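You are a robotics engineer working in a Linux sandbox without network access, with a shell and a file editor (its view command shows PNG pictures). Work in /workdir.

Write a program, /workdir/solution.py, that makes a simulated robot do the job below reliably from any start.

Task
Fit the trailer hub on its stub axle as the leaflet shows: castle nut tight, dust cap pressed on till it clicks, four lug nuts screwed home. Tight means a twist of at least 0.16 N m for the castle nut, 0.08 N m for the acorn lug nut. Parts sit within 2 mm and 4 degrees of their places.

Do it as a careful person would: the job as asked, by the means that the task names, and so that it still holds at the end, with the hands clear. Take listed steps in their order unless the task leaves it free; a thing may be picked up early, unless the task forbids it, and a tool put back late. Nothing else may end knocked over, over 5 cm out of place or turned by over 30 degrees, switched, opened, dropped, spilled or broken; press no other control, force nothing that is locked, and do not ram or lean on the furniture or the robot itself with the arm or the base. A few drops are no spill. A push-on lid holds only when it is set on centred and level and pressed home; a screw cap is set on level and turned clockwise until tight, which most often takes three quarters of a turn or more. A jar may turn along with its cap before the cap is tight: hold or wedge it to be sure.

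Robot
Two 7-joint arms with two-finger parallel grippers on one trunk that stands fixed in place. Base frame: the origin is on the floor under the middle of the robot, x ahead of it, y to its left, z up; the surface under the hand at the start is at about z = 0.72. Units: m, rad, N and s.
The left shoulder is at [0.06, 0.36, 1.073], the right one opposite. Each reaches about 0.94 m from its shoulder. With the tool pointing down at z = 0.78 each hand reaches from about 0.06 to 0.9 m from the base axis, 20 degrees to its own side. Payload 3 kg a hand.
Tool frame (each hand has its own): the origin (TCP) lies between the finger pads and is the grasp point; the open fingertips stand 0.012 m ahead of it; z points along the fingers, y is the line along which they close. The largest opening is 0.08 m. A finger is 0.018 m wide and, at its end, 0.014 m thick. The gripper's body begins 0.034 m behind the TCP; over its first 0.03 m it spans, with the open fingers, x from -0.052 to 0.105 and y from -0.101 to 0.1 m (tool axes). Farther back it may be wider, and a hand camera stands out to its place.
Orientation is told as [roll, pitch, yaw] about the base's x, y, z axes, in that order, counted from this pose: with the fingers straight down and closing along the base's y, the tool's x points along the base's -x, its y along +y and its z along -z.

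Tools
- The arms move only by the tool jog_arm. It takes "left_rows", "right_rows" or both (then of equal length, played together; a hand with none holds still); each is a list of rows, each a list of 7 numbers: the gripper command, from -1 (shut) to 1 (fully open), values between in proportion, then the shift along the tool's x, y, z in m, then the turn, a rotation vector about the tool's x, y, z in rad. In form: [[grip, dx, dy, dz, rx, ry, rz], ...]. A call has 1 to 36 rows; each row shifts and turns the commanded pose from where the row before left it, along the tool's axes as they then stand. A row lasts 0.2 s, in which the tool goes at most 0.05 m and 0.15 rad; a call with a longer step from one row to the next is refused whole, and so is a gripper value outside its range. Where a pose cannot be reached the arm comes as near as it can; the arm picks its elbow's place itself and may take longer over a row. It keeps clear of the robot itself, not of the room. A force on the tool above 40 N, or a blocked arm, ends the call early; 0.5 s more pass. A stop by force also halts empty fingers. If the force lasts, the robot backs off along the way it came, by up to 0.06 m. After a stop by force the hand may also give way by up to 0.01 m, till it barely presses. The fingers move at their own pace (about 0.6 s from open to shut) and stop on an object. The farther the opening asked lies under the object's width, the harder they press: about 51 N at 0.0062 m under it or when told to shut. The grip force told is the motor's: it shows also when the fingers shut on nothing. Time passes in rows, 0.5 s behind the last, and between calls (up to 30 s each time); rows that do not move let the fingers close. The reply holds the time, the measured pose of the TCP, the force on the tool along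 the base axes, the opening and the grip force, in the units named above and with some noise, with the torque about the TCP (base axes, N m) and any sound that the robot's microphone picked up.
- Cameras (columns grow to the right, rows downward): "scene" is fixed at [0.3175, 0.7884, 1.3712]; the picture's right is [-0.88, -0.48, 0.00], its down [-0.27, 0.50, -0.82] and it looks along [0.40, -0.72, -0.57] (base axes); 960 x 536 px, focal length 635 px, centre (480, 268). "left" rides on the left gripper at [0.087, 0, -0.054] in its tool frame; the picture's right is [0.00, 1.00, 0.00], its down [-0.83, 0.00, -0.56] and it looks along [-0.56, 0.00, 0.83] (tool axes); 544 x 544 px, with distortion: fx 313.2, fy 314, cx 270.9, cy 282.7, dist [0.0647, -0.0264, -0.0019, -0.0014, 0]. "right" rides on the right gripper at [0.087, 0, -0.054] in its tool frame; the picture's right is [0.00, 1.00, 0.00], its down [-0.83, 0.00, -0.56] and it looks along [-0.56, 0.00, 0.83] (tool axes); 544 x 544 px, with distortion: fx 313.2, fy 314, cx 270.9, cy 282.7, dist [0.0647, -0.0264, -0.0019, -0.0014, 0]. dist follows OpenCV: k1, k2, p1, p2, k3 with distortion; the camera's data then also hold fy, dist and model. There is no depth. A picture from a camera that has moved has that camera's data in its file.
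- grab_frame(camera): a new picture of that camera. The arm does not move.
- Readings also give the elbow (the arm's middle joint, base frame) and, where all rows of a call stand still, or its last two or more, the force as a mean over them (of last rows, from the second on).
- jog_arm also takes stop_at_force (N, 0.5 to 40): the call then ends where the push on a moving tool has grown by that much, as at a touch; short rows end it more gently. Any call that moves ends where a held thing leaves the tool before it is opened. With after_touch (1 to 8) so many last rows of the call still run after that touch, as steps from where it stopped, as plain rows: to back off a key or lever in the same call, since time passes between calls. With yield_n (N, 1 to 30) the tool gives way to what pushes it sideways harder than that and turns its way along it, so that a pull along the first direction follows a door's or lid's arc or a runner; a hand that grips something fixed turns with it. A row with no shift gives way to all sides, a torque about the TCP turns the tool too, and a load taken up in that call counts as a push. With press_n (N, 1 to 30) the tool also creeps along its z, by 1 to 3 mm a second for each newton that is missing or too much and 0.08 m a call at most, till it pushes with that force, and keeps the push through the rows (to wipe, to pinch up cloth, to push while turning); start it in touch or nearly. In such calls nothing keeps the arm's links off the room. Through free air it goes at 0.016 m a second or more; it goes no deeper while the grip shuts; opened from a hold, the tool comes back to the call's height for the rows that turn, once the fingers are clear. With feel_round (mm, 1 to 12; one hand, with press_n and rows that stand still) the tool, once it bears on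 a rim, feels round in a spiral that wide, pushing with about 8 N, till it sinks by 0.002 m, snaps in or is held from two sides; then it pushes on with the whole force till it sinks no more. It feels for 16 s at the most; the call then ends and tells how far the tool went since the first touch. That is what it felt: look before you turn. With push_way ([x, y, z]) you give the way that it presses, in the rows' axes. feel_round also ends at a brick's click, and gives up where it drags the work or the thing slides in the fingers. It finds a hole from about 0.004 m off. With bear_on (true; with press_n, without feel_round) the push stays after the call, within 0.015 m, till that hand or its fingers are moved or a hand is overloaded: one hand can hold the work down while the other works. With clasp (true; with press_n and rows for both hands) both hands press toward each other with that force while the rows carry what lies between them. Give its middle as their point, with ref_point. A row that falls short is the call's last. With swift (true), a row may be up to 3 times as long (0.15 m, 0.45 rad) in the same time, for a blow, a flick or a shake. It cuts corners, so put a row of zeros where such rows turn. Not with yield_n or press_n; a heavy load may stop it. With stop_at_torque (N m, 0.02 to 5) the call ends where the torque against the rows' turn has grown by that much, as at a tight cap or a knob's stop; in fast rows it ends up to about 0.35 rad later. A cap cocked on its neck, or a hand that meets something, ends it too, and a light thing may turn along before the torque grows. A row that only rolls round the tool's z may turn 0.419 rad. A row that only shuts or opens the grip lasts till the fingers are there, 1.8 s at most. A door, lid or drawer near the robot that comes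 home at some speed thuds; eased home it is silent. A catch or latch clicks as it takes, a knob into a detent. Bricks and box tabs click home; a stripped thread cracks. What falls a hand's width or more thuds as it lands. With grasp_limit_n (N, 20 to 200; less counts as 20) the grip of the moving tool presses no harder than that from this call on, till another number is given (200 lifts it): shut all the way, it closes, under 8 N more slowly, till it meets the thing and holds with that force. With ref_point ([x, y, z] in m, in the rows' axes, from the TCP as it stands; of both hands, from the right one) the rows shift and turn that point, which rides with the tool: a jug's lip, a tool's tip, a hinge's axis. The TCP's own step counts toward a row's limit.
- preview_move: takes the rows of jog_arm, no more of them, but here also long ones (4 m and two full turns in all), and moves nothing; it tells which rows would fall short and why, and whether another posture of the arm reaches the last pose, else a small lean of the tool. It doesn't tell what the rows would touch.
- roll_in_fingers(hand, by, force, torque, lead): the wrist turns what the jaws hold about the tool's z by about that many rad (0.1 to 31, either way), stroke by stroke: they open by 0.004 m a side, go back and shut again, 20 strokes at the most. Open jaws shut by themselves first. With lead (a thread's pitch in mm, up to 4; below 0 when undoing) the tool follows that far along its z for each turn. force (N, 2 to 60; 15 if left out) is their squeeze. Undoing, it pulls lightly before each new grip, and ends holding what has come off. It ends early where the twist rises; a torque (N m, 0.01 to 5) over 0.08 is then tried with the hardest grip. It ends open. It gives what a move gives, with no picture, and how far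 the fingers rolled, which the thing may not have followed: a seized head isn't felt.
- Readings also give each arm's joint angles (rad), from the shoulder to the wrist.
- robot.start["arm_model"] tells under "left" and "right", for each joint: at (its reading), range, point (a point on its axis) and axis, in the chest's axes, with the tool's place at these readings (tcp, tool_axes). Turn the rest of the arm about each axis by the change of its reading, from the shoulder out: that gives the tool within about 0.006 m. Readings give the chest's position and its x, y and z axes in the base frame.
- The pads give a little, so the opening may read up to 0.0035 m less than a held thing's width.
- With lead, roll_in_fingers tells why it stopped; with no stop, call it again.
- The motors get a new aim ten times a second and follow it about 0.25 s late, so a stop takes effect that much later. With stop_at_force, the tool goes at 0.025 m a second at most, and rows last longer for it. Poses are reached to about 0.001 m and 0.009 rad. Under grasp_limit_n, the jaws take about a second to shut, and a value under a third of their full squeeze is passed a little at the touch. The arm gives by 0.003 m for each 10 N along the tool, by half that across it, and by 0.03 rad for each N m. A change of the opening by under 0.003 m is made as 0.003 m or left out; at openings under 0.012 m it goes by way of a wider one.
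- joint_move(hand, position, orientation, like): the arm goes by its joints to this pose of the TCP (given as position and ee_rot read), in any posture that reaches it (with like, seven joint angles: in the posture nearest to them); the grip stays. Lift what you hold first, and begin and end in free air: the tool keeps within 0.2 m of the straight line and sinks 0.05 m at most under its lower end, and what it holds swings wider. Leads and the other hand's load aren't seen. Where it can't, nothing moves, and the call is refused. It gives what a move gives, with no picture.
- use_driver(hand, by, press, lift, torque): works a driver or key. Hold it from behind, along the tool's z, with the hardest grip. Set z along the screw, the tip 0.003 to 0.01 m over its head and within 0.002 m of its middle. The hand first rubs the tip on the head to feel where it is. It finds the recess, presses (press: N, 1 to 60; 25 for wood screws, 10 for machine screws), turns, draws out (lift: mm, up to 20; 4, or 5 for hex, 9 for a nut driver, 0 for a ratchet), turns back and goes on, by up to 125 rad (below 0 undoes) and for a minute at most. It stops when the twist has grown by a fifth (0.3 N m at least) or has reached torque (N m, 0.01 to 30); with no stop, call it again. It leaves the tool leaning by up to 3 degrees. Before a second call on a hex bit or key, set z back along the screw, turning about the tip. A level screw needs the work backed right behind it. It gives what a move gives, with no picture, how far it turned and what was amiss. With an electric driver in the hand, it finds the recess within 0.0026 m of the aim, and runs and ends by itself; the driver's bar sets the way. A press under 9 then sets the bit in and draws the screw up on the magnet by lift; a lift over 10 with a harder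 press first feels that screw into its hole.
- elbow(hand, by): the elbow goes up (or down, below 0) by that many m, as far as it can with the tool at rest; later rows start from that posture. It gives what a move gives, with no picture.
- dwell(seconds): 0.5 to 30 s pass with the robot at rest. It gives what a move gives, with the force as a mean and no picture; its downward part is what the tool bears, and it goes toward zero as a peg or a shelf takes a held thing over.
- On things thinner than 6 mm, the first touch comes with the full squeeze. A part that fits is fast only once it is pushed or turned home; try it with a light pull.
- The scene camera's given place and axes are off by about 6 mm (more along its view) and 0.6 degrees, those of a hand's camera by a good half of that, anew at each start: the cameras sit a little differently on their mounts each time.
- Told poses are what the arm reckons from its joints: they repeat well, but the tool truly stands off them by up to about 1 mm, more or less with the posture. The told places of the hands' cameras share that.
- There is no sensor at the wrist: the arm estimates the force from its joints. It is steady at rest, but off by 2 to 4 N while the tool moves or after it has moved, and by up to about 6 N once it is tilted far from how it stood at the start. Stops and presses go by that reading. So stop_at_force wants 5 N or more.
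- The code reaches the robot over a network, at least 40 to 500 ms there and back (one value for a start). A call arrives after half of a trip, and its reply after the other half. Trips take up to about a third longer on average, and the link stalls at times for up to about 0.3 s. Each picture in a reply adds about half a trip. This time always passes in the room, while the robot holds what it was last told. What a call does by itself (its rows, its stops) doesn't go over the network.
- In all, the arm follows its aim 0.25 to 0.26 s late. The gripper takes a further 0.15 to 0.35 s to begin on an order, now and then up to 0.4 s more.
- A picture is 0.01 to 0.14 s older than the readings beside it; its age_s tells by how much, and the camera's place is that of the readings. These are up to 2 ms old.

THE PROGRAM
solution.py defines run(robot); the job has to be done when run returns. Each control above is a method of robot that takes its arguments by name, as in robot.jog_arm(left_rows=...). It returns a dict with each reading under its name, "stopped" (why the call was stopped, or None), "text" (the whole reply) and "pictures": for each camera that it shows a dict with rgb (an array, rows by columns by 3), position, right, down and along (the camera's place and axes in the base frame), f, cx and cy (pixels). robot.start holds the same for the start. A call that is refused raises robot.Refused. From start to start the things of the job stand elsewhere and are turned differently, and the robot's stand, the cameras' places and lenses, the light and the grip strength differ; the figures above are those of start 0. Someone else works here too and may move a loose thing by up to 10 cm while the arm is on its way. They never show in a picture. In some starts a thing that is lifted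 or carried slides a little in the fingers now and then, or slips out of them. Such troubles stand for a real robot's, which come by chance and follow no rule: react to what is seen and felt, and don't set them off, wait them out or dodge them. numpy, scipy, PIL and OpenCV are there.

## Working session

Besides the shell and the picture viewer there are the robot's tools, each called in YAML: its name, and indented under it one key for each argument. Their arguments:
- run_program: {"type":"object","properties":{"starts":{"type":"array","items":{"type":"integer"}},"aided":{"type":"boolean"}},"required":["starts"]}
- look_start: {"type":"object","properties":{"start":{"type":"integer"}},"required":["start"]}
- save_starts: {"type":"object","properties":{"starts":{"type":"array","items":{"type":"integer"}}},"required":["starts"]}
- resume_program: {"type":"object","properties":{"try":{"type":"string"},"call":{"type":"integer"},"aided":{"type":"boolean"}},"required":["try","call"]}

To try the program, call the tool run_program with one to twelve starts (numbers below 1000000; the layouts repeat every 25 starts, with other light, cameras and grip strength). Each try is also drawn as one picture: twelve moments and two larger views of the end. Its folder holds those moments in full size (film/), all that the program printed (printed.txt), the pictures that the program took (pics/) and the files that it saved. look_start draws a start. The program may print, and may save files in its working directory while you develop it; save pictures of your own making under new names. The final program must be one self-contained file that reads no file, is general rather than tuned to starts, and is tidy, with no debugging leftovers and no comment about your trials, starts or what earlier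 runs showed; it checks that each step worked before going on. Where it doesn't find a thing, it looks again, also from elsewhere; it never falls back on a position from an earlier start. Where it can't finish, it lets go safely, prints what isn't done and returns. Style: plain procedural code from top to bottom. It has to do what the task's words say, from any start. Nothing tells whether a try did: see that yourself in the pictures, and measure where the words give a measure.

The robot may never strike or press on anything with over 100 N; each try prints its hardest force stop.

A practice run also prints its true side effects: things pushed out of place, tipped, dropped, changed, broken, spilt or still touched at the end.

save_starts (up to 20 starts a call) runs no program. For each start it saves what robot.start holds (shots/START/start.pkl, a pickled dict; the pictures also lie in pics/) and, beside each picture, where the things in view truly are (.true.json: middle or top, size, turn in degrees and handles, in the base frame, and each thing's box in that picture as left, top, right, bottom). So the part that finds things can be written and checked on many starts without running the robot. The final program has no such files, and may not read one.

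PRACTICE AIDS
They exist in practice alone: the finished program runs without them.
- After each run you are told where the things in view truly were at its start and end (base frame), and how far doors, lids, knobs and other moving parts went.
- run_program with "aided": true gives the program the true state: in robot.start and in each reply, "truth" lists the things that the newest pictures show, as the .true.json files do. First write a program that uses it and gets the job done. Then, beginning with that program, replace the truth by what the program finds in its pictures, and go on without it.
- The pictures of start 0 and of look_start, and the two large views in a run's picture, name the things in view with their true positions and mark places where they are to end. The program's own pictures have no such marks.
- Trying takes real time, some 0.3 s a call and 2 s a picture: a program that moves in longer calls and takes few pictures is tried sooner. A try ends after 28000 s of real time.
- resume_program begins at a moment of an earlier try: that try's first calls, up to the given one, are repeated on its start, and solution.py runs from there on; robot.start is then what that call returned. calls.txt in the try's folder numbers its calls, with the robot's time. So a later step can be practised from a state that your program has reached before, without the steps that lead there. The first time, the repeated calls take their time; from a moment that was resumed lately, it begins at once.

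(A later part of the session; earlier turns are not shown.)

```bash
cd /workdir && cat src/a_head.py src/b_motion.py src/c_plan.py
```

```text
"""Fit the trailer hub on its stub axle, in the order of the leaflet.

All places are in the board's frame: its origin is the point of the board's top under the axle, its
axes are those of the robot's base. A pose is a pair of a place and a matrix of axes.
"""
from types import SimpleNamespace

import cv2
import numpy as np
from scipy.ndimage import maximum_filter1d
from scipy.optimize import least_squares
from scipy.spatial import ConvexHull
from scipy.spatial.transform import Rotation

MM = 0.001
DEG = np.pi / 180
UP = np.array([0.0, 0.0, 1.0])
CHANCE = np.random.default_rng(0)

# The robot.
TOOL_DOWN = np.diag([-1.0, 1.0, -1.0])
SHOULDER = {"left": np.array([0.06, 0.36, 1.073]), "right": np.array([0.06, -0.36, 1.073])}
PARKING = {"left": np.array([0.68, 0.59, 0.98]), "right": np.array([0.68, -0.59, 0.98])}
PLAIN_POSTURE = [0, 0.45, 0, 1.8, 0, 1.0, 0]
YAW_MIDDLE = {"left": -45 * DEG, "right": 45 * DEG}
UPPER_ARM, FOREARM, WRIST_OFFSET, HAND_LENGTH = 0.3266, 0.3928, 0.088, 0.207
CAMERA_PLACE = np.array([87, 0, -54]) * MM
CAMERA_AXIS = np.array([-0.5631, 0.0, 0.8264])
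FINGERTIP = 12.2 * MM
FULL_OPENING = 80 * MM

# The fixture.
BOARD_HEIGHT = 0.732
PLATE_HOLES = np.array([[x, y, 10] for x in (-55, 55) for y in (-70, 70)]) * MM
PEGS = {"seal": (-105, 165), "inner bearing": (-105, 245), "outer bearing": (-105, -165), "washer": (-105, -245)}
# Upright solids in mm: middle x and y, half length and width, radius of the corners, top.
FIXTURE = np.array([[0, 0, 2000, 2000, 0, -12],      # table
                    [-10, 0, 170, 365, 0, 0],        # board
                    [152.5, 0, 7.5, 365, 0, 16],     # rail
                    [0, 0, 70, 85, 0, 10],           # axle plate
                    [0, 0, 0, 0, 22, 36],            # shoulder of the axle
                    [0, 0, 0, 0, 12.5, 126],         # spindle
                    [-105, 165, 0, 0, 21, 13], [-105, 245, 0, 0, 18, 16],
                    [-105, -165, 0, 0, 18, 16], [-105, -245, 0, 0, 15, 13]]) * MM
# The leaflet leans back behind the board.
LEAFLET = SimpleNamespace(foot=0.18, lean=0.35, half_width=0.3, top=0.26)
# The room that may be taken up by any loose part, by the small ones, and by the finished hub at any angle.
ANY_PART = np.array([[0, 0, 200, 420, 0, 80]]) * MM
LITTER = np.array([[0, 0, 2000, 2000, 0, 22]]) * MM
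FINISHED_HUB = np.array([[0, 0, 0, 0, 66, 93], [0, 0, 0, 0, 31, 135]]) * MM

# The parts. In mm: the width between the fingers, the least and most height of the grip over the middle, how far
# aside of the pads the middle may be, and its height once fitted. Then the steps in degrees at which the fingers meet
# it squarely, the grip's force, and the share of its outline that has to show in pictures.
PARTS = {kind: SimpleNamespace(width=width * MM, low=low * MM, high=high * MM, aside=aside * MM, seat=seat * MM,
                               step=step, force=force, share=share)
         for kind, width, low, high, aside, seat, step, force, share in (
             ("seal", 50, 3, 10.5, 7, 33, 15, 200, 0.22),
             ("inner bearing", 45, 0, 7.5, 7, 43.5, 15, 45, 0.22),
             ("hub", 58, 27, 30, 15, 69, 90, 70, 0.2),
             ("outer bearing", 45, 10, 13, 7, 103, 15, 30, 0.22),
             ("washer", 38, 8.3, 11.5, 7, 111.5, 15, 20, 0.22),
             ("castle nut", 30, 6, 12, 11, 121, 60, 40, 0.15),
             ("dust cap", 57, 5, 12.5, 9, 118, 15, 20, 0.2),
             ("lug nut", 21, 2.5, 10, 7.5, 77.5, 90, 40, 0.15))}


# ---------------------------------------------------------------- poses and motion

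def turn(vector):
    return Rotation.from_rotvec(vector).as_matrix()


def unit(vector):
    return vector / np.maximum(np.linalg.norm(vector, axis=-1, keepdims=True), 1e-12)


def heading(angle):
    return np.array([np.cos(angle), np.sin(angle), 0.0])


def wrapped(angle, period=2 * np.pi):
    return (angle + period / 2) % period - period / 2


def attitude(yaw, pitch=0.0):
    """Axes of the tool. A positive pitch lowers the camera and points the fingers along the yaw."""
    angles = np.stack(np.broadcast_arrays(yaw, np.negative(pitch)), -1)
    return Rotation.from_euler("ZY", angles).as_matrix() @ TOOL_DOWN


def yaw_middle(arm, place):
    out = place - arm.shoulder
    return YAW_MIDDLE[arm.name] + np.arctan2(out[..., 1], out[..., 0])


def lean_and_yaw(arm, place, axes):
    """Split tool axes into a lean from the vertical and a yaw that lies in the wrist's range."""
    hinge = np.cross(-UP, axes[..., 2])
    lean = unit(hinge) * np.arccos(np.clip(-axes[..., 2:, 2], -1, 1))
    level = turn(-lean) @ axes @ TOOL_DOWN
    middle = yaw_middle(arm, place)
    return lean, middle + wrapped(np.arctan2(level[..., 1, 0], level[..., 0, 0]) - middle)


def route(arm, start, goal, step=40 * MM, angle=0.14):
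    """Poses on the straight way from one pose to another, one for each row."""
    lean0, yaw0 = lean_and_yaw(arm, *start)
    lean1, yaw1 = lean_and_yaw(arm, *goal)
    swing = np.linalg.norm(lean1 - lean0) + abs(yaw1 - yaw0)
    count = max(1, int(np.ceil(max(np.linalg.norm(goal[0] - start[0]) / step, swing / angle))))
    shares = np.arange(1, count + 1)[:, None] / count
    axes = turn(lean0 + (lean1 - lean0) * shares) @ attitude(yaw0 + (yaw1 - yaw0) * shares[:, 0])
    return list(zip(start[0] + (goal[0] - start[0]) * shares, axes))


def take_reading(arm, reply):
    arm.place = np.array(reply[arm.name + "_position"]) - arm.origin
    arm.axes = Rotation.from_euler("xyz", reply[arm.name + "_ee_rot"]).as_matrix() @ TOOL_DOWN
    arm.force = np.array(reply[arm.name + "_force"])
    arm.width = reply[arm.name + "_width"]
    arm.text = reply["text"]
    arm.stopped = reply["stopped"] or ""
    arm.heard += arm.text.partition("heard:")[2].partition("\n")[0]


def make_arm(robot, name):
    arm = SimpleNamespace(robot=robot, name=name, opening=FULL_OPENING, held=None, heard="", mount=np.zeros(6),
                          origin=BOARD_HEIGHT * UP, shoulder=SHOULDER[name] - BOARD_HEIGHT * UP)
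    take_reading(arm, robot.start)
    arm.aim = (arm.place, arm.axes)
    return arm


def set_origin(arm, origin):
    """Tell the arm where the board's frame lies by its own reckoning."""
    change = origin - arm.origin
    arm.origin, arm.shoulder, arm.place = origin, arm.shoulder - change, arm.place - change
    arm.aim = (arm.aim[0] - change, arm.aim[1])


def rows_along(pose, poses, openings):
    """Rows that lead from a pose through others, and where they end. The robot takes four decimals."""
    rows = []
    for (place, axes), opening in zip(poses, openings):
        offset = (pose[1].T @ (place - pose[0])).round(4)
        swing = Rotation.from_matrix(pose[1].T @ axes).as_rotvec().round(4)
        rows.append([float(np.clip(2 * opening / FULL_OPENING - 1, -1, 1)), *offset.tolist(), *swing.tolist()])
        pose = (pose[0] + pose[1] @ offset, pose[1] @ turn(swing))
    return rows, pose


def follow(arm, poses, openings=None, **options):
    """Run the tool through the poses. True when it got to the last one."""
    lead_in = route(arm, arm.aim, poses[0], angle=0.145)[:-1]
    poses, openings = lead_in + poses, [arm.opening] * len(lead_in) + (openings or [arm.opening] * len(poses))
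    for first in range(0, len(poses), 36):
        batch = poses[first:first + 36]
        rows, end = rows_along(arm.aim, batch, openings[first:first + 36])
        take_reading(arm, arm.robot.jog_arm(**{arm.name + "_rows": rows}, **options))
        arm.opening = openings[first + len(batch) - 1]
        if "on the row's line" in arm.stopped:
            way = unit(batch[-1][0] - arm.aim[0])
            arm.aim = (arm.aim[0] + way * (way @ (arm.place - arm.aim[0])), arm.aim[1])
            return False
        if arm.stopped or "out of reach" in arm.text:
            arm.aim = (arm.place, arm.axes)
            return False
        arm.aim = end
    return True


def true_up(arm, share):
    """Take a share of the arm's error of pose into account, so that the next move makes up for it."""
    place, axes = arm.aim
    swing = Rotation.from_matrix(arm.axes @ axes.T).as_rotvec()
    arm.aim = (place + share * (arm.place - place), turn(share * swing) @ axes)


def can_follow(arm, poses):
    """Ask the robot whether the arm gets through the poses, without moving it."""
    poses = poses[::-max(2, len(poses) // 30 + 1)][::-1]
    rows, _ = rows_along(arm.aim, poses, [arm.opening] * len(poses))
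    try:
        reply = arm.robot.preview_move(**{arm.name + "_rows": rows})
    except arm.robot.Refused:
        return False
    return "would fall short" not in reply["text"]


def move(arm, place, axes=None, step=40 * MM, angle=0.14, **options):
    goal = (np.array(place, float), arm.aim[1] if axes is None else axes)
    return follow(arm, route(arm, arm.aim, goal, step, angle), **options)


def shift(arm, offset, **options):
    return move(arm, arm.aim[0] + offset, **options)


def set_fingers(arm, opening, **options):
    return follow(arm, [arm.aim], [opening], **options)


# ---------------------------------------------------------------- reach and room

def strain(arm, places, axes):
    """How awkward tool poses are for the arm: 0 when easy, infinite beyond its reach or its wrist's range."""
    pointing = axes[..., 2]
    out = places - HAND_LENGTH * pointing - arm.shoulder
    wrist = out - WRIST_OFFSET * unit(out - np.sum(out * pointing, -1, keepdims=True) * pointing)
    distance = np.linalg.norm(wrist, axis=-1)
    spare = UPPER_ARM + FOREARM - distance
    corner = np.arccos(np.clip((distance ** 2 + FOREARM ** 2 - UPPER_ARM ** 2) / (2 * distance * FOREARM), -1, 1))
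    slope = (np.arcsin(wrist[..., 2] / distance) - corner - 12 * DEG)[..., None]
    forearm = unit(wrist * [1, 1, 0]) * np.cos(slope) + UP * np.sin(slope)
    bend = np.arccos(np.clip(np.sum(forearm * pointing, -1), -1, 1))
    twist = np.abs(lean_and_yaw(arm, places, axes)[1] - yaw_middle(arm, places))
    cost = (np.maximum(0, 1 - spare / (30 * MM)) + np.maximum(0, 1 - bend / (25 * DEG))
            + np.maximum(0, twist / (30 * DEG) - 4))
    return np.where((spare > 5 * MM) & (twist < 152 * DEG), cost, np.inf)


def block(x, y, z, spacing):
    """Points on the surface of a block that is given by its spans in mm."""
    ticks = [np.linspace(low, high, int((high - low) / spacing) + 2) for low, high in (x, y, z)]
    grid = np.stack(np.meshgrid(*ticks), -1).reshape(-1, 3)
    return grid[((grid == grid.min(0)) | (grid == grid.max(0))).any(1)] * MM


FINGER_BLOCKS = [block((-9, 9), (0, 14), (-7, 12.2), 7), block((-10, 10), (8, 20), (-15, -8), 13),
                 block((-10.5, 10.5), (11, 26), (-34, -21), 16)]
HAND_POINTS = np.concatenate([block((-20, 20), (-101, 101), (-50, -34), 17),       # palm
                              block((-32, 32), (-101, 101), (-95, -60), 21),
                              block((-55, -40), (-18, 18), (-70, -45), 26),        # plug
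                              block((72, 108), (-18, 18), (-80, -45), 19),         # camera
                              block((-45, 60), (-45, 45), (-240, -110), 31)])      # wrist


def finger_points(opening):
    """Points of both fingers, for one opening or for many."""
    finger = np.concatenate(FINGER_BLOCKS) + np.multiply.outer(opening, [[0, 0.5, 0]])
    return np.concatenate([finger, finger * [1, -1, 1]], -2)


def placed(points, places, axes):
    """Points of a thing's own frame, for one pose of it or for many."""
    return places[..., None, :] + points @ np.swapaxes(axes, -1, -2)


def beside(x, y, solid):
    """The level distance from an upright solid; negative within its outline."""
    out_x, out_y = np.abs(x - solid[0]) - solid[2], np.abs(y - solid[1]) - solid[3]
    return np.hypot(np.maximum(out_x, 0), np.maximum(out_y, 0)) + np.minimum(np.maximum(out_x, out_y), 0) - solid[4]


def clearance(points, solids):
    """How far the nearest of the points keeps from the solids and the leaflet; negative inside them."""
    x, y, z = np.moveaxis(points, -1, 0)
    least = np.max([LEAFLET.foot + LEAFLET.lean * z - x, np.abs(y) - LEAFLET.half_width, z - LEAFLET.top], 0)
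    for solid in solids:
        out, over = beside(x, y, solid), z - solid[5]
        gap = np.hypot(np.maximum(out, 0), np.maximum(over, 0)) + np.minimum(np.maximum(out, over), 0)
        least = np.minimum(least, gap)
    return least.min(-1)


def lift_needed(points, solids, margin):
    """How far the points have to rise to keep a margin from the solids and the leaflet."""
    x, y, z = np.moveaxis(points, -1, 0)
    floor = np.minimum((x + margin - LEAFLET.foot) / LEAFLET.lean, LEAFLET.top + margin)
    floor *= np.abs(y) < LEAFLET.half_width + margin
    for solid in solids:
        floor = np.maximum(floor, (beside(x, y, solid) < margin) * (solid[5] + margin))
    return (floor - z).max(-1)


def solids_of(job, without=None):
    """Everything that a hand has to keep clear of."""
    return np.concatenate([FIXTURE, job.unknown] + [thing.solids for thing in job.loose + job.fitted
                                                    if thing is not without])


def route_through(arm, stops, step):
    legs = [(start, goal) for start, goal in zip(stops, stops[1:])
            if np.abs(goal[0] - start[0]).max() + np.abs(goal[1] - start[1]).max() > 1e-5]
    return [pose for leg in legs for pose in route(arm, *leg, step)] or stops[-1:]


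def ways_to(arm, solids, goal, margin=12 * MM):
    """Free ways to a pose, the best first. A part is carried as low as the things around allow."""
    start, body = arm.aim, np.concatenate([HAND_POINTS, finger_points(max(arm.width, arm.opening))])
    drawn_in = (start[0] + goal[0]) / 2 - [80 * MM, 0, 0]
    direct = route(arm, start, goal)
    vias, step, level = [[], [(drawn_in, direct[len(direct) // 2][1])]], 40 * MM, max(start[0][2], goal[0][2])
    if arm.held:
        body = np.concatenate([body, placed(SHAPES[arm.held.kind].shell, *arm.held.pose)])
        vias += [[(start[0], goal[1])], [(drawn_in, goal[1])]]
        step, level = 30 * MM, min(start[0][2], goal[0][2])
    ways = []
    for via in vias:
        places, axes = map(np.array, zip(start, *route_through(arm, [start, *via, goal], 0.95 * step)))
        needed = places[:, 2] + lift_needed(placed(body, places, axes), np.concatenate([solids, LITTER]), margin)
        needed = np.maximum(maximum_filter1d(needed, 3), [start[0][2], *[level] * (len(places) - 2), goal[0][2]])
        places[:, 2] = np.minimum(np.maximum.accumulate(needed), np.maximum.accumulate(needed[::-1])[::-1])
        effort = strain(arm, places, axes)
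        cost = effort[np.argmax(np.isfinite(effort)):].sum() / 20 + places[:, 2].sum()
        if np.isfinite(cost):
            ways.append((cost, route_through(arm, [start, *zip(places, axes), goal], step)))
    return [way for _, way in sorted(ways, key=lambda pair: pair[0])]


def is_parked(arm):
    return np.linalg.norm(arm.place + arm.origin - PARKING[arm.name]) < 10 * MM


def park(job, arm):
    """Take a hand out of the way and bring its arm into the plain posture."""
    if is_parked(arm):
        return
    goal = (PARKING[arm.name] - arm.origin, attitude(0.0))
    ways = ways_to(arm, solids_of(job), goal)
    if not (ways and follow(arm, ways[0])):
        move(arm, np.append(arm.aim[0][:2], 0.3))
    try:
        take_reading(arm, arm.robot.joint_move(hand=arm.name, position=PARKING[arm.name].tolist(),
                                               orientation=[0, 0, 0], like=PLAIN_POSTURE))
        arm.aim = goal if is_parked(arm) else (arm.place, arm.axes)
    except arm.robot.Refused:
        move(arm, *goal)


def free_way(job, arm, goal, beyond=(), margin=12 * MM):
    """A way to a pose that is free, and that the arm can follow, on through the poses beyond. Or None.

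    Where the arm's posture forbids it, the arm starts afresh from its parking place.
    """
    for _ in range(2):
        ways = ways_to(arm, solids_of(job), goal, margin)
        for way in ways:
            if can_follow(arm, [*way, *beyond]):
                return way
        if not ways or is_parked(arm):
            break
        park(job, arm)
    return None


def travel(job, arm, goal, beyond=(), margin=12 * MM):
    way = free_way(job, arm, goal, beyond, margin)
    if not (way and follow(arm, way)):
        return False
    true_up(arm, 0.3)
    return True


def other_arm(job, arm):
    return job.right if arm is job.left else job.left
```

```bash
cd /workdir && export OMP_NUM_THREADS=1 OPENBLAS_NUM_THREADS=1 && cat src/*.py > full.py && (python t26.py 0 > v/t26_0.txt 2>&1 &) ; (cd /workdir && export OMP_NUM_THREADS=1 OPENBLAS_NUM_THREADS=1 && python t26.py 1 > v/t26_1.txt 2>&1 &) ; cd /workdir && cat src/d_camera.py src/e_shapes.py src/f_fit.py
```

```text
# ---------------------------------------------------------------- cameras

def straightened(picture):
    """A picture of a hand's camera with its lens's distortion taken out."""
    lens = np.array([[picture["f"], 0, picture["cx"]], [0, picture["fy"], picture["cy"]], [0, 0, 1]])
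    rgb, bend = np.ascontiguousarray(picture["rgb"]), np.array(picture["dist"], float)
    maps = cv2.initUndistortRectifyMap(lens, bend, None, lens, rgb.shape[1::-1], cv2.CV_32FC1)
    filled = cv2.remap(np.ones(rgb.shape[:2], np.uint8), *maps, cv2.INTER_NEAREST)
    return dict(picture, rgb=cv2.remap(rgb, *maps, cv2.INTER_CUBIC), lens=lens, filled=filled)


def make_view(picture, mount, origin):
    """A picture with its camera's pose, corrected by the error of the mount (a shift and a turn)."""
    told = Rotation.from_matrix(np.array([picture["right"], picture["down"], picture["along"]]).T).as_matrix()
    return SimpleNamespace(picture=picture, rgb=picture["rgb"], matrix=told @ turn(mount[3:]) @ picture["lens"].T,
                           place=np.array(picture["position"]) + told @ mount[:3] - origin)


def project(view, points):
    """Pixel columns and rows of points; those behind the camera land far outside the picture."""
    rays = (points - view.place) @ view.matrix
    return rays[..., :2] / np.maximum(rays[..., 2:], 1e-4)


def sample(view, image, points):
    """What an image of the view shows at a grid of points."""
    return cv2.remap(image, np.float32(project(view, points)), None, cv2.INTER_LINEAR).astype(np.float32)


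def flat_map(view, corner, size, cell):
    """The view laid onto a level plane: rows run along x, columns along y."""
    steps = np.stack(np.meshgrid(np.arange(size[0]), np.arange(size[1]), [0], indexing="ij"), -1)[:, :, 0]
    return sample(view, view.rgb, corner + steps * cell)


def snap(arm):
    picture = straightened(arm.robot.grab_frame(camera=arm.name)["pictures"][arm.name])
    view = make_view(picture, arm.mount, arm.origin)
    add_edges(view, arm.place, arm.axes, arm.width)
    return view


def look_at(job, arm, target, distance, count, earlier=(), subject=None):
    """Pictures of a place from sides that differ as much as the arm and the things around allow."""
    park(job, other_arm(job, arm))
    yaws, pitches, ranges = (grid.ravel() for grid in np.meshgrid(
        np.arange(-180, 180, 20) * DEG, np.array([-30, -15, 0, 15]) * DEG, distance * np.array([1, 1.25, 1.6])))
    axes = attitude(yaws, pitches)
    sights = axes @ CAMERA_AXIS
    places = target - axes @ CAMERA_PLACE - ranges[:, None] * sights
    cost = 0.3 * strain(arm, places, axes) + 1.2 * (ranges / distance - 1)
    body = np.concatenate([HAND_POINTS, finger_points(FULL_OPENING)])
    cost[clearance(placed(body, places, axes), solids_of(job)) < 15 * MM] = np.inf
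    rays = target - sights[:, None] * np.arange(25, 160, 8)[:, None] * MM
    cost += np.clip(1 - clearance(rays, solids_of(job, subject)) / (10 * MM), 0, 1)
    views = []
    while len(views) < count and np.isfinite(cost).any():
        others = np.array([unit(target - view.place) for view in [*earlier, *views]]).reshape(-1, 3)
        apart = np.arccos(np.clip(sights @ others.T, -1, 1)).min(1, initial=45 * DEG)
        swing = np.abs(lean_and_yaw(arm, places, axes)[1] - lean_and_yaw(arm, *arm.aim)[1])
        best = np.argmin(cost + 0.12 * swing - 1.6 * apart + 0.3 * np.abs(sights[:, 2] + 0.85))
        cost[best] = np.inf
        arm.opening = FULL_OPENING
        if travel(job, arm, (places[best], axes[best])):
            views.append(snap(arm))
    return views


def find_plate(pictures):
    """Where the blue axle plate lies in the base frame, with wood all round it; None if it doesn't show."""
    corner, size, cell = np.array([0.35, -0.6, BOARD_HEIGHT + 10 * MM]), (200, 300), 4 * MM
    plate, wood = np.zeros(size), np.zeros(size)
    for picture in pictures:
        view = make_view(picture, np.zeros(6), np.zeros(3))
        red, _, blue = np.moveaxis(flat_map(view, corner, size, cell), -1, 0)
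        plate += blue > 1.25 * red + 5
        wood += red > 1.15 * blue + 5
    plate, wood = (votes / np.maximum(plate + wood, 1) for votes in (plate, wood))
    inside = cv2.blur(plate, (43, 35))
    around = (cv2.blur(wood, (55, 47)) * 55 * 47 - cv2.blur(wood, (43, 35)) * 43 * 35) / (55 * 47 - 43 * 35)
    row, column = np.unravel_index(np.argmax(inside * around), size)
    if inside[row, column] * around[row, column] < 0.4:
        return None
    return corner + [row * cell, column * cell, -10 * MM]


def find_holes(view, search):
    """Pixel places of those holes of the axle plate that show clearly, by their numbers."""
    cell = 0.25 * MM
    half = int(search / cell) + 32
    radius = np.hypot(*np.mgrid[-32:33, -32:33]) * cell
    inner, outer = radius < 4 * MM, (radius > 6 * MM) & (radius < 8 * MM)
    found = {}
    for number, hole in enumerate(PLATE_HOLES):
        corner = hole - [half * cell, half * cell, 0]
        patch = flat_map(view, corner, (2 * half + 1,) * 2, cell)
        blue = cv2.GaussianBlur(np.maximum(patch[..., 2] - 0.5 * patch[..., 0], 0), (0, 0), 1.5)
        ring = cv2.erode(blue, outer.astype(np.uint8)) - cv2.filter2D(blue, -1, inner / inner.sum())
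        row, column = np.unravel_index(ring[32:-32, 32:-32].argmax(), (2 * half - 63,) * 2)
        near = blue[row:row + 65, column:column + 65]
        plate, dark = np.median(near[outer]), np.median(near[inner])
        weight = np.clip((plate - near) / max(plate - dark, 1) * 3 - 1, 0, 1) * (radius < 6.5 * MM)
        size = np.sqrt(weight.sum() / np.pi) * cell
        if ring[row + 32, column + 32] > 8 and dark < 0.6 * plate and 4.2 * MM < size < 5.8 * MM:
            middle = (np.mgrid[:65, :65] * weight).sum((1, 2)) / weight.sum() + [row, column]
            found[number] = project(view, corner + np.append(middle * cell, 0))
    return found


def solve_mount(sightings, origin):
    """The camera's mount error and the board's origin that explain the sightings of the holes best."""
    def misfit(values):
        mount, place = values[:6], np.append(values[6:], BOARD_HEIGHT)
        errors = [project(make_view(picture, mount, place), PLATE_HOLES[list(holes)]) - list(holes.values())
                  for picture, holes in sightings if holes]
        return np.concatenate([np.concatenate(errors).ravel() / 0.3, mount[:3] / (4 * MM), mount[3:] / (0.4 * DEG)])

    fit = least_squares(misfit, np.r_[np.zeros(6), origin[:2]], loss="soft_l1", f_scale=2, x_scale=MM)
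    return fit.x[:6], np.append(fit.x[6:], BOARD_HEIGHT), 0.3 * np.median(np.abs(fit.fun[:-6]))


def calibrate(job, arm):
    """Learn from the holes of the axle plate how the hand's camera sits and where the axle stands.

    Gives the views that it took, or none where it doesn't succeed.
    """
    views = []
    for count, distance in ((6, 0.28), (3, 0.34), (3, 0.25)):
        views += look_at(job, arm, 30 * MM * UP, distance, count, views)
        origin = find_plate([view.picture for view in views])
        if origin is None:
            continue
        set_origin(arm, origin)
        for search in (18 * MM, 3 * MM):
            sightings = [(view.picture, find_holes(make_view(view.picture, arm.mount, arm.origin), search))
                         for view in views]
            seen, error = sum(len(holes) for _, holes in sightings), np.inf
            if seen >= 6:
                arm.mount, origin, error = solve_mount(sightings, arm.origin)
                set_origin(arm, origin)
        if seen >= 16 and error < 0.5:
            for view in views:
                vars(view).update(vars(make_view(view.picture, arm.mount, arm.origin)))
            return views
    return []


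# ---------------------------------------------------------------- shapes of the parts

def loft(profile, middle=(0, 0), spin=0.0, squash=1.0, count=36):
    """Rings of points for a profile of (radius, height) or (radius, height, sides) in mm.

    The profile runs outward along the bottom, up the outside and back down the bore.
    """
    angles = np.arange(count) * 2 * np.pi / count
    rings = []
    for radius, height, *sides in profile:
        radii = radius / np.cos(wrapped(angles - np.pi / 2, 2 * np.pi / sides[0])) if sides else radius
        rings.append(np.stack([middle[0] + radii * np.cos(angles), middle[1] + squash * radii * np.sin(angles),
                               np.full(count, height)], -1))
    return np.array(rings) @ turn([0, 0, spin * DEG]).T * MM


def crown_tooth(middle):
    """Rings of points for one of the teeth between the castle nut's slots."""
    angles = (middle + np.array([-20, -7, 7, 20])) * DEG
    face = np.array([14.4 * heading(angle) for angle in angles] + [9.6 * heading(angle) for angle in angles[::-1]])
    core = np.broadcast_to(face.mean(0), face.shape)
    return np.array([core + 3.2 * UP, face + 3.2 * UP, face + 7.5 * UP, core + 7.5 * UP]) * MM


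def make_shape(lofts):
    """Edges and a voxel model of a solid. Each edge keeps the normals of the two faces that meet in it."""
    corners = np.concatenate([rings.reshape(-1, 3) for rings in lofts])
    radius = np.linalg.norm(corners, axis=1).max()
    cell = max(0.4 * MM, radius / 70)
    half = int(radius / cell) + 2
    voxels = np.zeros((2 * half,) * 3, np.uint8)
    edges = []
    for rings in lofts:
        ahead, above = np.roll(rings, -1, 1), np.roll(rings, -1, 0)
        normals = unit(np.cross(np.roll(ahead, -1, 0) - rings, above - ahead))
        for ends, others, level in ((ahead, np.roll(normals, 1, 0), True), (above, np.roll(normals, 1, 1), False)):
            agreement = np.sum(normals * others, -1)
            sharp = (agreement < 0.93) | ((agreement > 0.99999) & level)
            edges.append(np.dstack([rings, ends, normals, others, sharp]).reshape(-1, 13))
        for layer, height in enumerate((np.arange(2 * half) - half + 0.5) * cell):
            cuts = [low + (high - low) * (height - low[0, 2]) / (high[0, 2] - low[0, 2])
                    for low, high in zip(rings, above) if (low[0, 2] < height) != (high[0, 2] < height)]
            outlines = [np.int32(16 * (cut[:, :2] / cell + half - 0.5)) for cut in cuts]
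            voxels[layer] |= cv2.fillPoly(np.zeros_like(voxels[layer]), outlines, 1, shift=4) if cuts else 0
    edges = np.concatenate(edges)
    lengths = np.linalg.norm(edges[:, 3:6] - edges[:, :3], axis=1)
    pieces = np.ceil(lengths / (radius / 7)).astype(int) * (lengths > 0.2 * MM)
    shares = np.concatenate([(np.arange(count) + 0.5) / count for count in pieces if count])[:, None]
    edges, lengths = np.repeat(edges, pieces, 0), np.repeat(lengths / np.maximum(pieces, 1), pieces)
    along = edges[:, 3:6] - edges[:, :3]
    points, normals = edges[:, :3] + along * shares, np.array([edges[:, 6:9], edges[:, 9:12]])
    hull = corners[ConvexHull(corners).vertices]
    return SimpleNamespace(points=points, steps=unit(along) * lengths[:, None], sharp=edges[:, 12] > 0,
                           normals=normals, offsets=np.sum(normals * points, -1), voxels=voxels, cell=cell,
                           hull=hull, shell=hull[::len(hull) // 60 + 1], radius=radius, foot=-hull[:, 2].min())


# Each shape stands as it is fitted, with its middle at the origin.
CONE = [(13.3, -7), (20, -7), (20, -6.3), (22.5, -6.3), (22.5, -5.2), (19.7, 5.2), (19.7, 6), (17, 6), (17, 7),
        (13.3, 7)]
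SEAL = loft([(15.7, -3), (20, -3), (25, -3), (25, 3), (20, 3), (15.7, 3)])
SQUEEZED_SEAL = make_shape([SEAL * [1.08, 0.92, 1]])
HUB_BARREL = [(26, -38), (30.3, -38), (30.3, -13.5), (29, -5.5), (29, 30)]
FLANGE = [loft([(1, -13.5), (65.6, -13.5), (65.6, -5.5), (1, -5.5)], spin=spin, squash=0.5, count=72)
          for spin in (45, 135)]
STUDS = [loft([(0, -5.5), (6, -5.5), (6, 11.5), (0, 11.5)], (50.8, 0), spin, count=18) for spin in (45, 135, 225, 315)]
SHAPES = {
    "seal": make_shape([SEAL]),
    "inner bearing": make_shape([loft(CONE)]),
    "outer bearing": make_shape([loft([(radius, -height) for radius, height in CONE[::-1]])]),
    "washer": make_shape([loft([(9.8, -1.5), (19, -1.5), (19, 1.5), (9.8, 1.5)])]),
    "hub": make_shape([loft(HUB_BARREL + [(25.5, 30), (26, 37.5), (23, 37.5), (20.3, 26.5), (16.5, 26.5), (16.5, -20),
                                          (26, -20)])] + FLANGE + STUDS),
    "capped hub": make_shape([loft(HUB_BARREL + [(28, 33), (28, 60.6), (23, 65.8), (0, 65.8), (0, -38)])] + FLANGE),
    "castle nut": make_shape([loft([(9.6, -7.5), (15, -7.5, 6), (15, 3.2, 6), (9.6, 3.2)])]
                             + [crown_tooth(middle) for middle in range(30, 360, 60)]),
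    "dust cap": make_shape([loft([(26.5, -17.5), (29, -17.5), (29, -16.2), (28, -16.2), (28, 11.6), (23, 16.8),
                                  (0, 16.8), (0, 15), (22, 15), (26.5, 10)])]),
    "lug nut": make_shape([loft([(6.9, -14), (7.5, -14), (10.5, -9.5), (10.5, -9.5, 6), (10.5, 7.5, 6), (10.4, 7.5),
                                 (9.9, 9.5), (8.4, 11.3), (6.1, 12.8), (3.2, 13.7), (0, 14), (0, 6), (6.9, 6)])]),
}


# ---------------------------------------------------------------- fitting shapes to pictures

BLURS = (0.8, 1.7, 3.4)
CHANCE_SHARE = 0.1


def add_edges(view, place, axes, width):
    """Give a view its thin edges, each with a strength and a direction, and the mask of what can be seen."""
    brightness = float(np.median(view.rgb[136:408, 136:408].max(2)))
    image = np.sqrt((cv2.GaussianBlur(view.rgb.astype(np.float32), (0, 0), 0.9) + 8) / (brightness + 8))
    view.light = np.uint8(np.minimum(100 * image.max(2) ** 2, 255))
    slope_x, slope_y = (cv2.Sobel(image, cv2.CV_32F, *order, scale=1 / 8) for order in ((1, 0), (0, 1)))
    xx, yy, xy = ((a * b).mean(2) for a, b in ((slope_x, slope_x), (slope_y, slope_y), (slope_x, slope_y)))
    direction, slope = 0.5 * np.arctan2(2 * xy, xx - yy), np.sqrt(np.hypot(xx - yy, 2 * xy))
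    rows, columns = np.indices(slope.shape, dtype=np.float32)
    sides = [cv2.remap(slope, columns + way * np.cos(direction), rows + way * np.sin(direction),
                       cv2.INTER_LINEAR, borderMode=cv2.BORDER_REPLICATE) for way in (-1, 1)]
    view.direction = np.float16(direction)
    view.strength = np.float16((slope >= np.maximum(*sides)) * slope ** 2 / (slope ** 2 + 0.014 ** 2))
    view.open = cv2.erode(view.picture["filled"], np.ones((9, 9), np.uint8))
    view.open[-20:] = 0
    for points in FINGER_BLOCKS:
        for side in (1, -1):
            hide(view, placed((points + [0, width / 2, 0]) * [1, side, 1], place, axes))


def hide(view, points):
    """Leave out of a view what lies within the outline of the points."""
    cv2.fillConvexPoly(view.open, cv2.convexHull(np.int32(project(view, points).clip(-2000, 2000))), 0)
    view.fields = {}


def edge_field(view, level):
    """The edges, blurred, as harmonics of their direction round 128; a clear straight edge gives about 100."""
    if level not in view.fields:
        strength, direction = np.float32(view.strength) * view.open, np.float32(view.direction)
        field = np.dstack([strength * wave(order * direction) for order in (2, 4) for wave in (np.cos, np.sin)])
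        field = cv2.GaussianBlur(field, (0, 0), BLURS[level]) * 251 * BLURS[level]
        view.fields[level] = np.uint8(np.clip(field + 128.5, 0, 255))
    return view.fields[level]


def outline(shape, pose, view, most):
    """Points of the shape that show as edges in the view, their lengths in pixels and their harmonics."""
    eye = (view.place - pose[0]) @ pose[1]
    facing = shape.normals @ eye > shape.offsets
    chosen = np.flatnonzero(facing.any(0) & (shape.sharp | ~facing.all(0)))
    stride = len(chosen) // most + 1
    chosen = chosen[::stride]
    lifted = shape.points[chosen] + 1.5 * shape.cell * unit(shape.normals[:, chosen].sum(0))
    march = lifted[:, None] + unit(eye - lifted)[:, None] * (shape.radius * np.linspace(0.1, 1.3, 16) ** 2)[:, None]
    cells = np.clip(march / shape.cell + len(shape.voxels) / 2, 0, len(shape.voxels) - 1).astype(int)
    chosen = chosen[~shape.voxels[cells[..., 2], cells[..., 1], cells[..., 0]].any(1)]
    points = shape.points[chosen]
    pixels, ends = project(view, placed(np.array([points, points + shape.steps[chosen]]), *pose))
    step = (ends - pixels).clip(-50, 50)
    across = np.arctan2(step[:, 0], -step[:, 1])
    harmonics = np.stack([wave(order * across) for order in (2, 4) for wave in (np.cos, np.sin)], -1)
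    return points, np.float32(stride * np.linalg.norm(step, axis=1)), np.float32(harmonics)


def support(shape, pose, views, level, places, axes, most=1000):
    """For many poses near one: how many pixels of the shape's outline lie on edges, and how many can be seen.

    Edges that all run one way count for little: they belong to the board or the rail.
    """
    found, whole = np.zeros(len(places)), np.ones(len(places))
    for view in views:
        points, lengths, harmonics = outline(shape, pose, view, most)
        rays = (np.float32(view.matrix.T @ axes) @ np.float32(points.T)
                + np.float32((places - view.place) @ view.matrix)[..., None])
        pixels = [rays[:, 0] / np.maximum(rays[:, 2], 1e-4), rays[:, 1] / np.maximum(rays[:, 2], 1e-4)]
        far = np.linalg.norm(view.place - pose[0]) > 6 * shape.radius + 0.13
        values = cv2.remap(edge_field(view, max(level - far, 0)), *pixels, cv2.INTER_LINEAR, borderValue=[128] * 4)
        on_edges = np.clip(np.einsum("pnk,nk->pn", np.float32(values) - 128, harmonics) / 200, -0.3, 1) * lengths
        found += on_edges.sum(1) - 0.8 * np.linalg.norm(on_edges @ harmonics[:, :2], axis=1)
        whole += cv2.remap(view.open, *pixels, cv2.INTER_NEAREST) @ lengths
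    return found, whole


def refine(shape, pose, views, reach, swing, levels=(2, 2, 1, 1, 1, 0, 0, 0, 0), frame=np.eye(3)):
    """Move a pose onto the edges, by about reach along the frame's axes and about swing round them."""
    spread = np.diag(np.r_[np.broadcast_to(reach, 3), np.broadcast_to(swing, 3)])
    mean, scatter, best = np.zeros(6), np.eye(6), pose

    def poses_of(steps):
        change = steps @ spread
        return pose[0] + change[..., :3] @ frame.T, turn(change[..., 3:] @ frame.T) @ pose[1]

    for level in levels:
        draws = CHANCE.standard_normal((60, 6)) @ np.linalg.cholesky(scatter).T
        steps = mean + np.concatenate([draws, -draws])
        found, whole = support(shape, best, views, level, *poses_of(steps))
        merit = (found - CHANCE_SHARE * whole) / whole.mean() - 0.002 * np.sum(steps ** 2, 1)
        elite = steps[np.argsort(-merit)[:12]]
        scatter = 0.75 * (elite - mean).T @ (elite - mean) / len(elite) + 0.12 * scatter
        mean = elite.mean(0)
        best = poses_of(mean)
    (found,), (whole,) = support(shape, best, views, levels[-1], best[0][None], best[1][None])
    return SimpleNamespace(pose=best, share=found / whole, score=found - CHANCE_SHARE * whole)
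```

```bash
cd /workdir && cat src/g_find.py src/h_things.py
```

```text
# ---------------------------------------------------------------- recognising the parts

def spun(axes, span, step):
    return [turn(UP * angle * DEG) @ axes for angle in range(0, span, step)]


UPRIGHT, UPSIDE_DOWN, ON_ITS_SIDE = np.eye(3), turn([np.pi, 0, 0]), turn([np.pi / 2, 0, 0])
RESTS = {"seal": [UPRIGHT], "washer": [UPRIGHT], "hub": spun(UPRIGHT, 90, 10),
         "inner bearing": [UPRIGHT, UPSIDE_DOWN], "outer bearing": [UPRIGHT, UPSIDE_DOWN],
         "dust cap": [UPRIGHT, UPSIDE_DOWN],
         "castle nut": spun(UPRIGHT, 60, 20) + spun(UPSIDE_DOWN, 60, 20),
         "lug nut": spun(ON_ITS_SIDE, 180, 15) + spun(UPRIGHT, 60, 30)}
# How a part may lie besides, once it has fallen.
TUMBLED = {"castle nut": spun(ON_ITS_SIDE, 360, 20), "dust cap": spun(ON_ITS_SIDE, 360, 15),
           "hub": (spun(turn([48 * DEG, 0, 0]), 360, 15) + spun(turn([121 * DEG, 0, 0]), 360, 15)
                   + spun(UPSIDE_DOWN, 90, 10))}


def ground(points):
    """Height of the table, board, rail or plate under the points. Points that only graze a side count as beside it."""
    height = np.full(points.shape[:-1], FIXTURE[0, 5])
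    for solid in FIXTURE[1:4]:
        height[np.all(np.abs(points[..., :2] - solid[:2]) < solid[2:4] - 3 * MM, -1)] = solid[5]
    return height


def resting(points, places, axes):
    """The places at those heights at which a thing with these points, turned so, touches the ground."""
    points = placed(points, places, axes)
    return places + UP * (ground(points) - points[..., 2]).max(-1)[..., None]


def showing(views, place, count=4):
    """The nearest views that show a place."""
    pixels = [np.int32(project(view, place)) for view in views]
    views = [view for view, (column, row) in zip(views, pixels)
             if 20 < column < view.open.shape[1] - 20 and 20 < row < view.open.shape[0] - 20 and view.open[row, column]]
    return sorted(views, key=lambda view: np.linalg.norm(view.place - place))[:count]


def ranked(shape, views, choices):
    """For each choice of places and axes its best pose with a rough score; best first."""
    found = []
    for places, axes in choices:
        if len(places):
            edges, whole = support(shape, (places.mean(0), axes), views, 2, places, axes, 130)
            scores = edges / np.sqrt(whole + 300)
            found.append((scores.max(), (places[scores.argmax()], axes)))
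    return sorted(found, key=lambda guess: -guess[0])


def grid_round(middle, reach, heights=(0,)):
    ticks = np.arange(-reach, reach + MM, 3 * MM)
    return middle + np.stack(np.meshgrid(ticks, ticks, heights), -1).reshape(-1, 3)


def guesses(job, kind, views, middle, reach):
    """Rough poses of a part that lies, stands or leans within reach of a place."""
    shape, places = SHAPES[kind], grid_round(middle, reach)
    around = (shape.radius + reach) * np.array([heading(angle * DEG) for angle in range(0, 360, 90)])
    downhill = unit(around[ground(middle + around) < ground(middle - around)])
    choices = []
    for rest in RESTS[kind] + (TUMBLED.get(kind, []) if job.setbacks else []):
        level = resting(shape.shell, places, rest)
        choices.append((level, rest))
        for axes in (turn(np.cross(UP, way) * angle * DEG) @ rest for way in downhill for angle in (18, 36)):
            leaning = resting(shape.shell, places, axes)
            choices.append((leaning[leaning[:, 2] < level[:, 2] + MM], axes))
    return ranked(shape, views, choices)


def bore_darkness(pose, views):
    """Positive where the open end of a lug nut shows as dark as it should, negative where it shows bright."""
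    mouth = placed(block((-3.5, 3.5), (-3.5, 3.5), (-14, -14), 2), *pose)
    total = 0.0
    for view in showing(views, mouth.mean(0)):
        facing = unit(pose[0] - view.place) @ pose[1][:, 2] - 0.15
        total += max(facing, 0) * max(0.45 - sample(view, view.light, mouth[None]).mean() / 100, -0.45)
    return total


def best_fit(kind, views, poses, rounds=0):
    """Refine rough poses and keep the best, for some more rounds if asked. A lug nut is tried both ways round."""
    def merit(fit):
        if kind == "lug nut":
            return fit.score + 500 * bore_darkness(fit.pose, views)
        return fit.score * (1 + 0.1 * fit.pose[1][2, 2])

    fits = [refine(SHAPES[kind], pose, views, 1.5 * MM, 6 * DEG) for pose in poses]
    for _ in range(rounds):
        fits += [refine(SHAPES[kind], fit.pose, views, 1.5 * MM, 8 * DEG) for fit in sorted(fits, key=merit)[-2:]]
    if kind == "lug nut":
        place, axes = max(fits, key=lambda fit: fit.score).pose
        fits.append(refine(SHAPES[kind], (place - 2 * MM * axes[:, 2], axes @ UPSIDE_DOWN), views, MM, 4 * DEG))
    return max(fits, key=merit)


def is_plain(views, place):
    """Whether the views show nothing but bare wood, table or straight edges within 4 cm of a place."""
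    for view in views:
        column, row = np.int32(project(view, place))
        half = int(40 * MM * view.picture["f"] / np.linalg.norm(view.place - place))
        window = np.s_[max(row - half, 0):row + half, max(column - half, 0):column + half]
        strong = view.direction[window][view.strength[window] * view.open[window] > 0.6]
        if len(strong) - abs(np.exp(2j * np.float32(strong)).sum()) > half:
            return False
    return True


def scan(job, kind, views, tiles, count):
    """The best fits of a kind of part on the tiles, which are 6 cm wide."""
    found = []
    for tile in tiles:
        near = showing(views, tile)
        if not is_plain(near, tile):
            found.append(guesses(job, kind, near, tile, 30 * MM)[:2])
    found.sort(key=lambda pair: -pair[0][0])
    fits = [best_fit(kind, showing(views, pair[0][1][0]), [pose for _, pose in pair], 1) for pair in found[:count]]
    return sorted(fits, key=lambda fit: -fit.score)


def fit_askew(kind, views, places, angles):
    """The best fit of a ring that hangs askew, by about one of the angles, with its middle at one of the places."""
    tilts = [axes for angle in angles for axes in spun(turn([angle * DEG, 0, 0]), 360, 30)]
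    rough = ranked(SHAPES[kind], views, [(places, axes) for axes in tilts])
    return best_fit(kind, views, [pose for _, pose in rough[:4]], 1)


def fit_upright(kind, views, place, heights):
    """The best fit of a part that stands upright over a place, at one of the heights."""
    spins = spun(UPRIGHT, 90, 5) if "hub" in kind else spun(UPRIGHT, 60, 10) if "nut" in kind else [UPRIGHT]
    places = place * [1, 1, 0] + heights[:, None] * UP
    choices = [(group, axes) for group in np.array_split(places, len(places) // 8 + 1) for axes in spins]
    fits = [refine(SHAPES[kind], pose, views, np.array([0.5, 0.5, 1.5]) * MM, np.array([1.5, 1.5, 4]) * DEG)
            for _, pose in ranked(SHAPES[kind], views, choices)[:4]]
    return max(fits, key=lambda fit: fit.score)


# ---------------------------------------------------------------- keeping track of the parts

TILES = np.array([[x, y, 0] for x in range(-210, 160, 60) for y in range(-450, 460, 60)]) * MM
LOOKOUTS = np.array([[-130, -330, 0], [80, -330, 0], [80, -150, 0], [-130, -110, 0], [-130, 110, 0], [-130, 330, 0],
                     [70, 300, 0], [100, 110, 0]]) * MM
STUD_CIRCLE = 50.8 * MM


def make_thing(kind, pose):
    """A part in a pose, with upright solids that enclose it."""
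    place, axes = pose
    hull = placed(SHAPES[kind].hull, place, axes)
    solids = [[*place[:2], 0, 0, np.linalg.norm((hull - place)[:, :2], axis=1).max(), hull[:, 2].max()]]
    if kind == "hub" and axes[2, 2] > 0.99:
        pieces = [(0, 0, 30.5, 38), (0, 0, 42, -5.5)] + [(out, angle, radius, top) for angle in range(45, 360, 90)
                                                         for out, radius, top in ((42, 24, -5.5), (50.8, 6, 12))]
        solids = [[*(place + axes @ heading(angle * DEG) * out * MM)[:2], 0, 0, radius * MM, place[2] + top * MM]
                  for out, angle, radius, top in pieces]
    return SimpleNamespace(kind=kind, pose=pose, solids=np.array(solids), looked=None, sure=True)


def on_peg(kind):
    return np.append(PEGS[kind], 8) * MM + SHAPES[kind].foot * UP, UPRIGHT


def settled(kind, pose):
    """A fitted pose, made exact where the part lies flat on the ground or sits on its peg."""
    place, axes = pose
    if kind in ("seal", "washer") and axes[2, 2] < 0:
        axes = axes @ UPSIDE_DOWN
    faces = [axes[:, 2], -axes[:, 2]] + [axes @ heading(angle * DEG) for angle in range(30, 360, 60) if "nut" in kind]
    face = max(faces, key=lambda normal: normal[2])
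    if face[2] < np.cos(6 * DEG):
        return place, axes
    axes = turn(np.cross(face, UP)) @ axes
    heights = [resting(SHAPES[kind].hull, place, axes)[2]] + ([on_peg(kind)[0][2]] if kind in PEGS else [])
    height = min(heights, key=lambda height: abs(height - place[2]))
    return (np.append(place[:2], height) if abs(height - place[2]) < 2.5 * MM else place), axes


def lacking(job, kind):
    return job.todo.count(kind) - sum(thing.kind == kind for thing in job.loose)


def recognise(job, views, tiles):
    """Add to the loose things those parts that show in the views and aren't accounted for yet."""
    def note(kind, fit):
        job.loose.append(make_thing(kind, settled(kind, fit.pose)))
        job.loose[-1].sure = fit.share > PARTS[kind].share and fit.score > 70
        for view in views:
            hide(view, placed(1.1 * SHAPES[kind].hull, *fit.pose))

    for view in views:
        hide(view, block((-11, 11), (-11, 11), (20, 126), 200))
        for thing in job.loose + job.fitted:
            hide(view, placed(1.1 * SHAPES[thing.kind].hull, *thing.pose))
    for kind in (kind for kind in PEGS if lacking(job, kind)):
        near = showing(views, on_peg(kind)[0])
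        fit = max(refine(SHAPES[kind], on_peg(kind), near, MM, 2 * DEG),
                  fit_askew(kind, near, grid_round(on_peg(kind)[0], 9 * MM, (MM, 4 * MM)), (10, 20, 30)),
                  key=lambda fit: fit.share)
        if fit.share > 0.3:
            note(kind, fit)
    for view in views:
        for x, y, _, _, radius, top in FIXTURE[-len(PEGS):] / MM:
            hide(view, loft([(radius + 2, 0), (radius + 2, 8), (13, top)], (x, y)).reshape(-1, 3))
    for kind in sorted(PARTS, key=lambda kind: -SHAPES[kind].radius):
        for fit in scan(job, kind, views, tiles, 4 + 2 * lacking(job, kind)) if lacking(job, kind) else []:
            taken = [thing.pose[0] for thing in job.loose] + [place for other, place in job.empty if other == kind]
            if (lacking(job, kind) and fit.share > 0.6 * PARTS[kind].share
                    and all(np.linalg.norm(fit.pose[0] - place) > 15 * MM for place in taken)):
                note(kind, fit)


def nearer_arm(job, place):
    return min(job.left, job.right, key=lambda arm: np.linalg.norm(place - arm.shoulder) - 0.06 * (arm is job.left))


def search(job, near=None, views=()):
    """Look for the parts that are lacking, round a place or all over the bench."""
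    views = list(views)
    targets = LOOKOUTS if near is None else [near * [1, 1, 0]]
    for target in targets:
        target = target + np.append(CHANCE.uniform(-20 * MM, 20 * MM, 2), 0)
        views += look_at(job, nearer_arm(job, target), target, 0.26, 2 if near is None else 4)
    recognise(job, views, TILES if near is None else TILES[np.linalg.norm(TILES - targets[0], axis=1) < 0.19])
    if near is None and any(lacking(job, kind) for kind in PARTS):
        job.empty = []
    job.unknown = ANY_PART if lacking(job, "hub") else ANY_PART[:0]


def inspect(job, arm, thing):
    """Look at a thing from close by. Gives it with its exact pose, or None where it isn't there."""
    kind, place = thing.kind, thing.pose[0]
    views = look_at(job, arm, place, 0.125 + 1.2 * SHAPES[kind].radius, 3, subject=thing)
    job.loose = [other for other in job.loose if other is not thing]
    fit = best_fit(kind, views, [thing.pose] + [pose for _, pose in guesses(job, kind, views, place, 12 * MM)[:6]], 2)
    if fit.share < PARTS[kind].share or fit.score < 60:
        job.empty.append((kind, place))
        return None
    thing = make_thing(kind, settled(kind, refine(SHAPES[kind], settled(kind, fit.pose), views, 0.5 * MM * (1 - UP),
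                                                  DEG * UP, (1, 0, 0, 0)).pose))
    thing.looked = arm
    job.loose.append(thing)
    return thing
```

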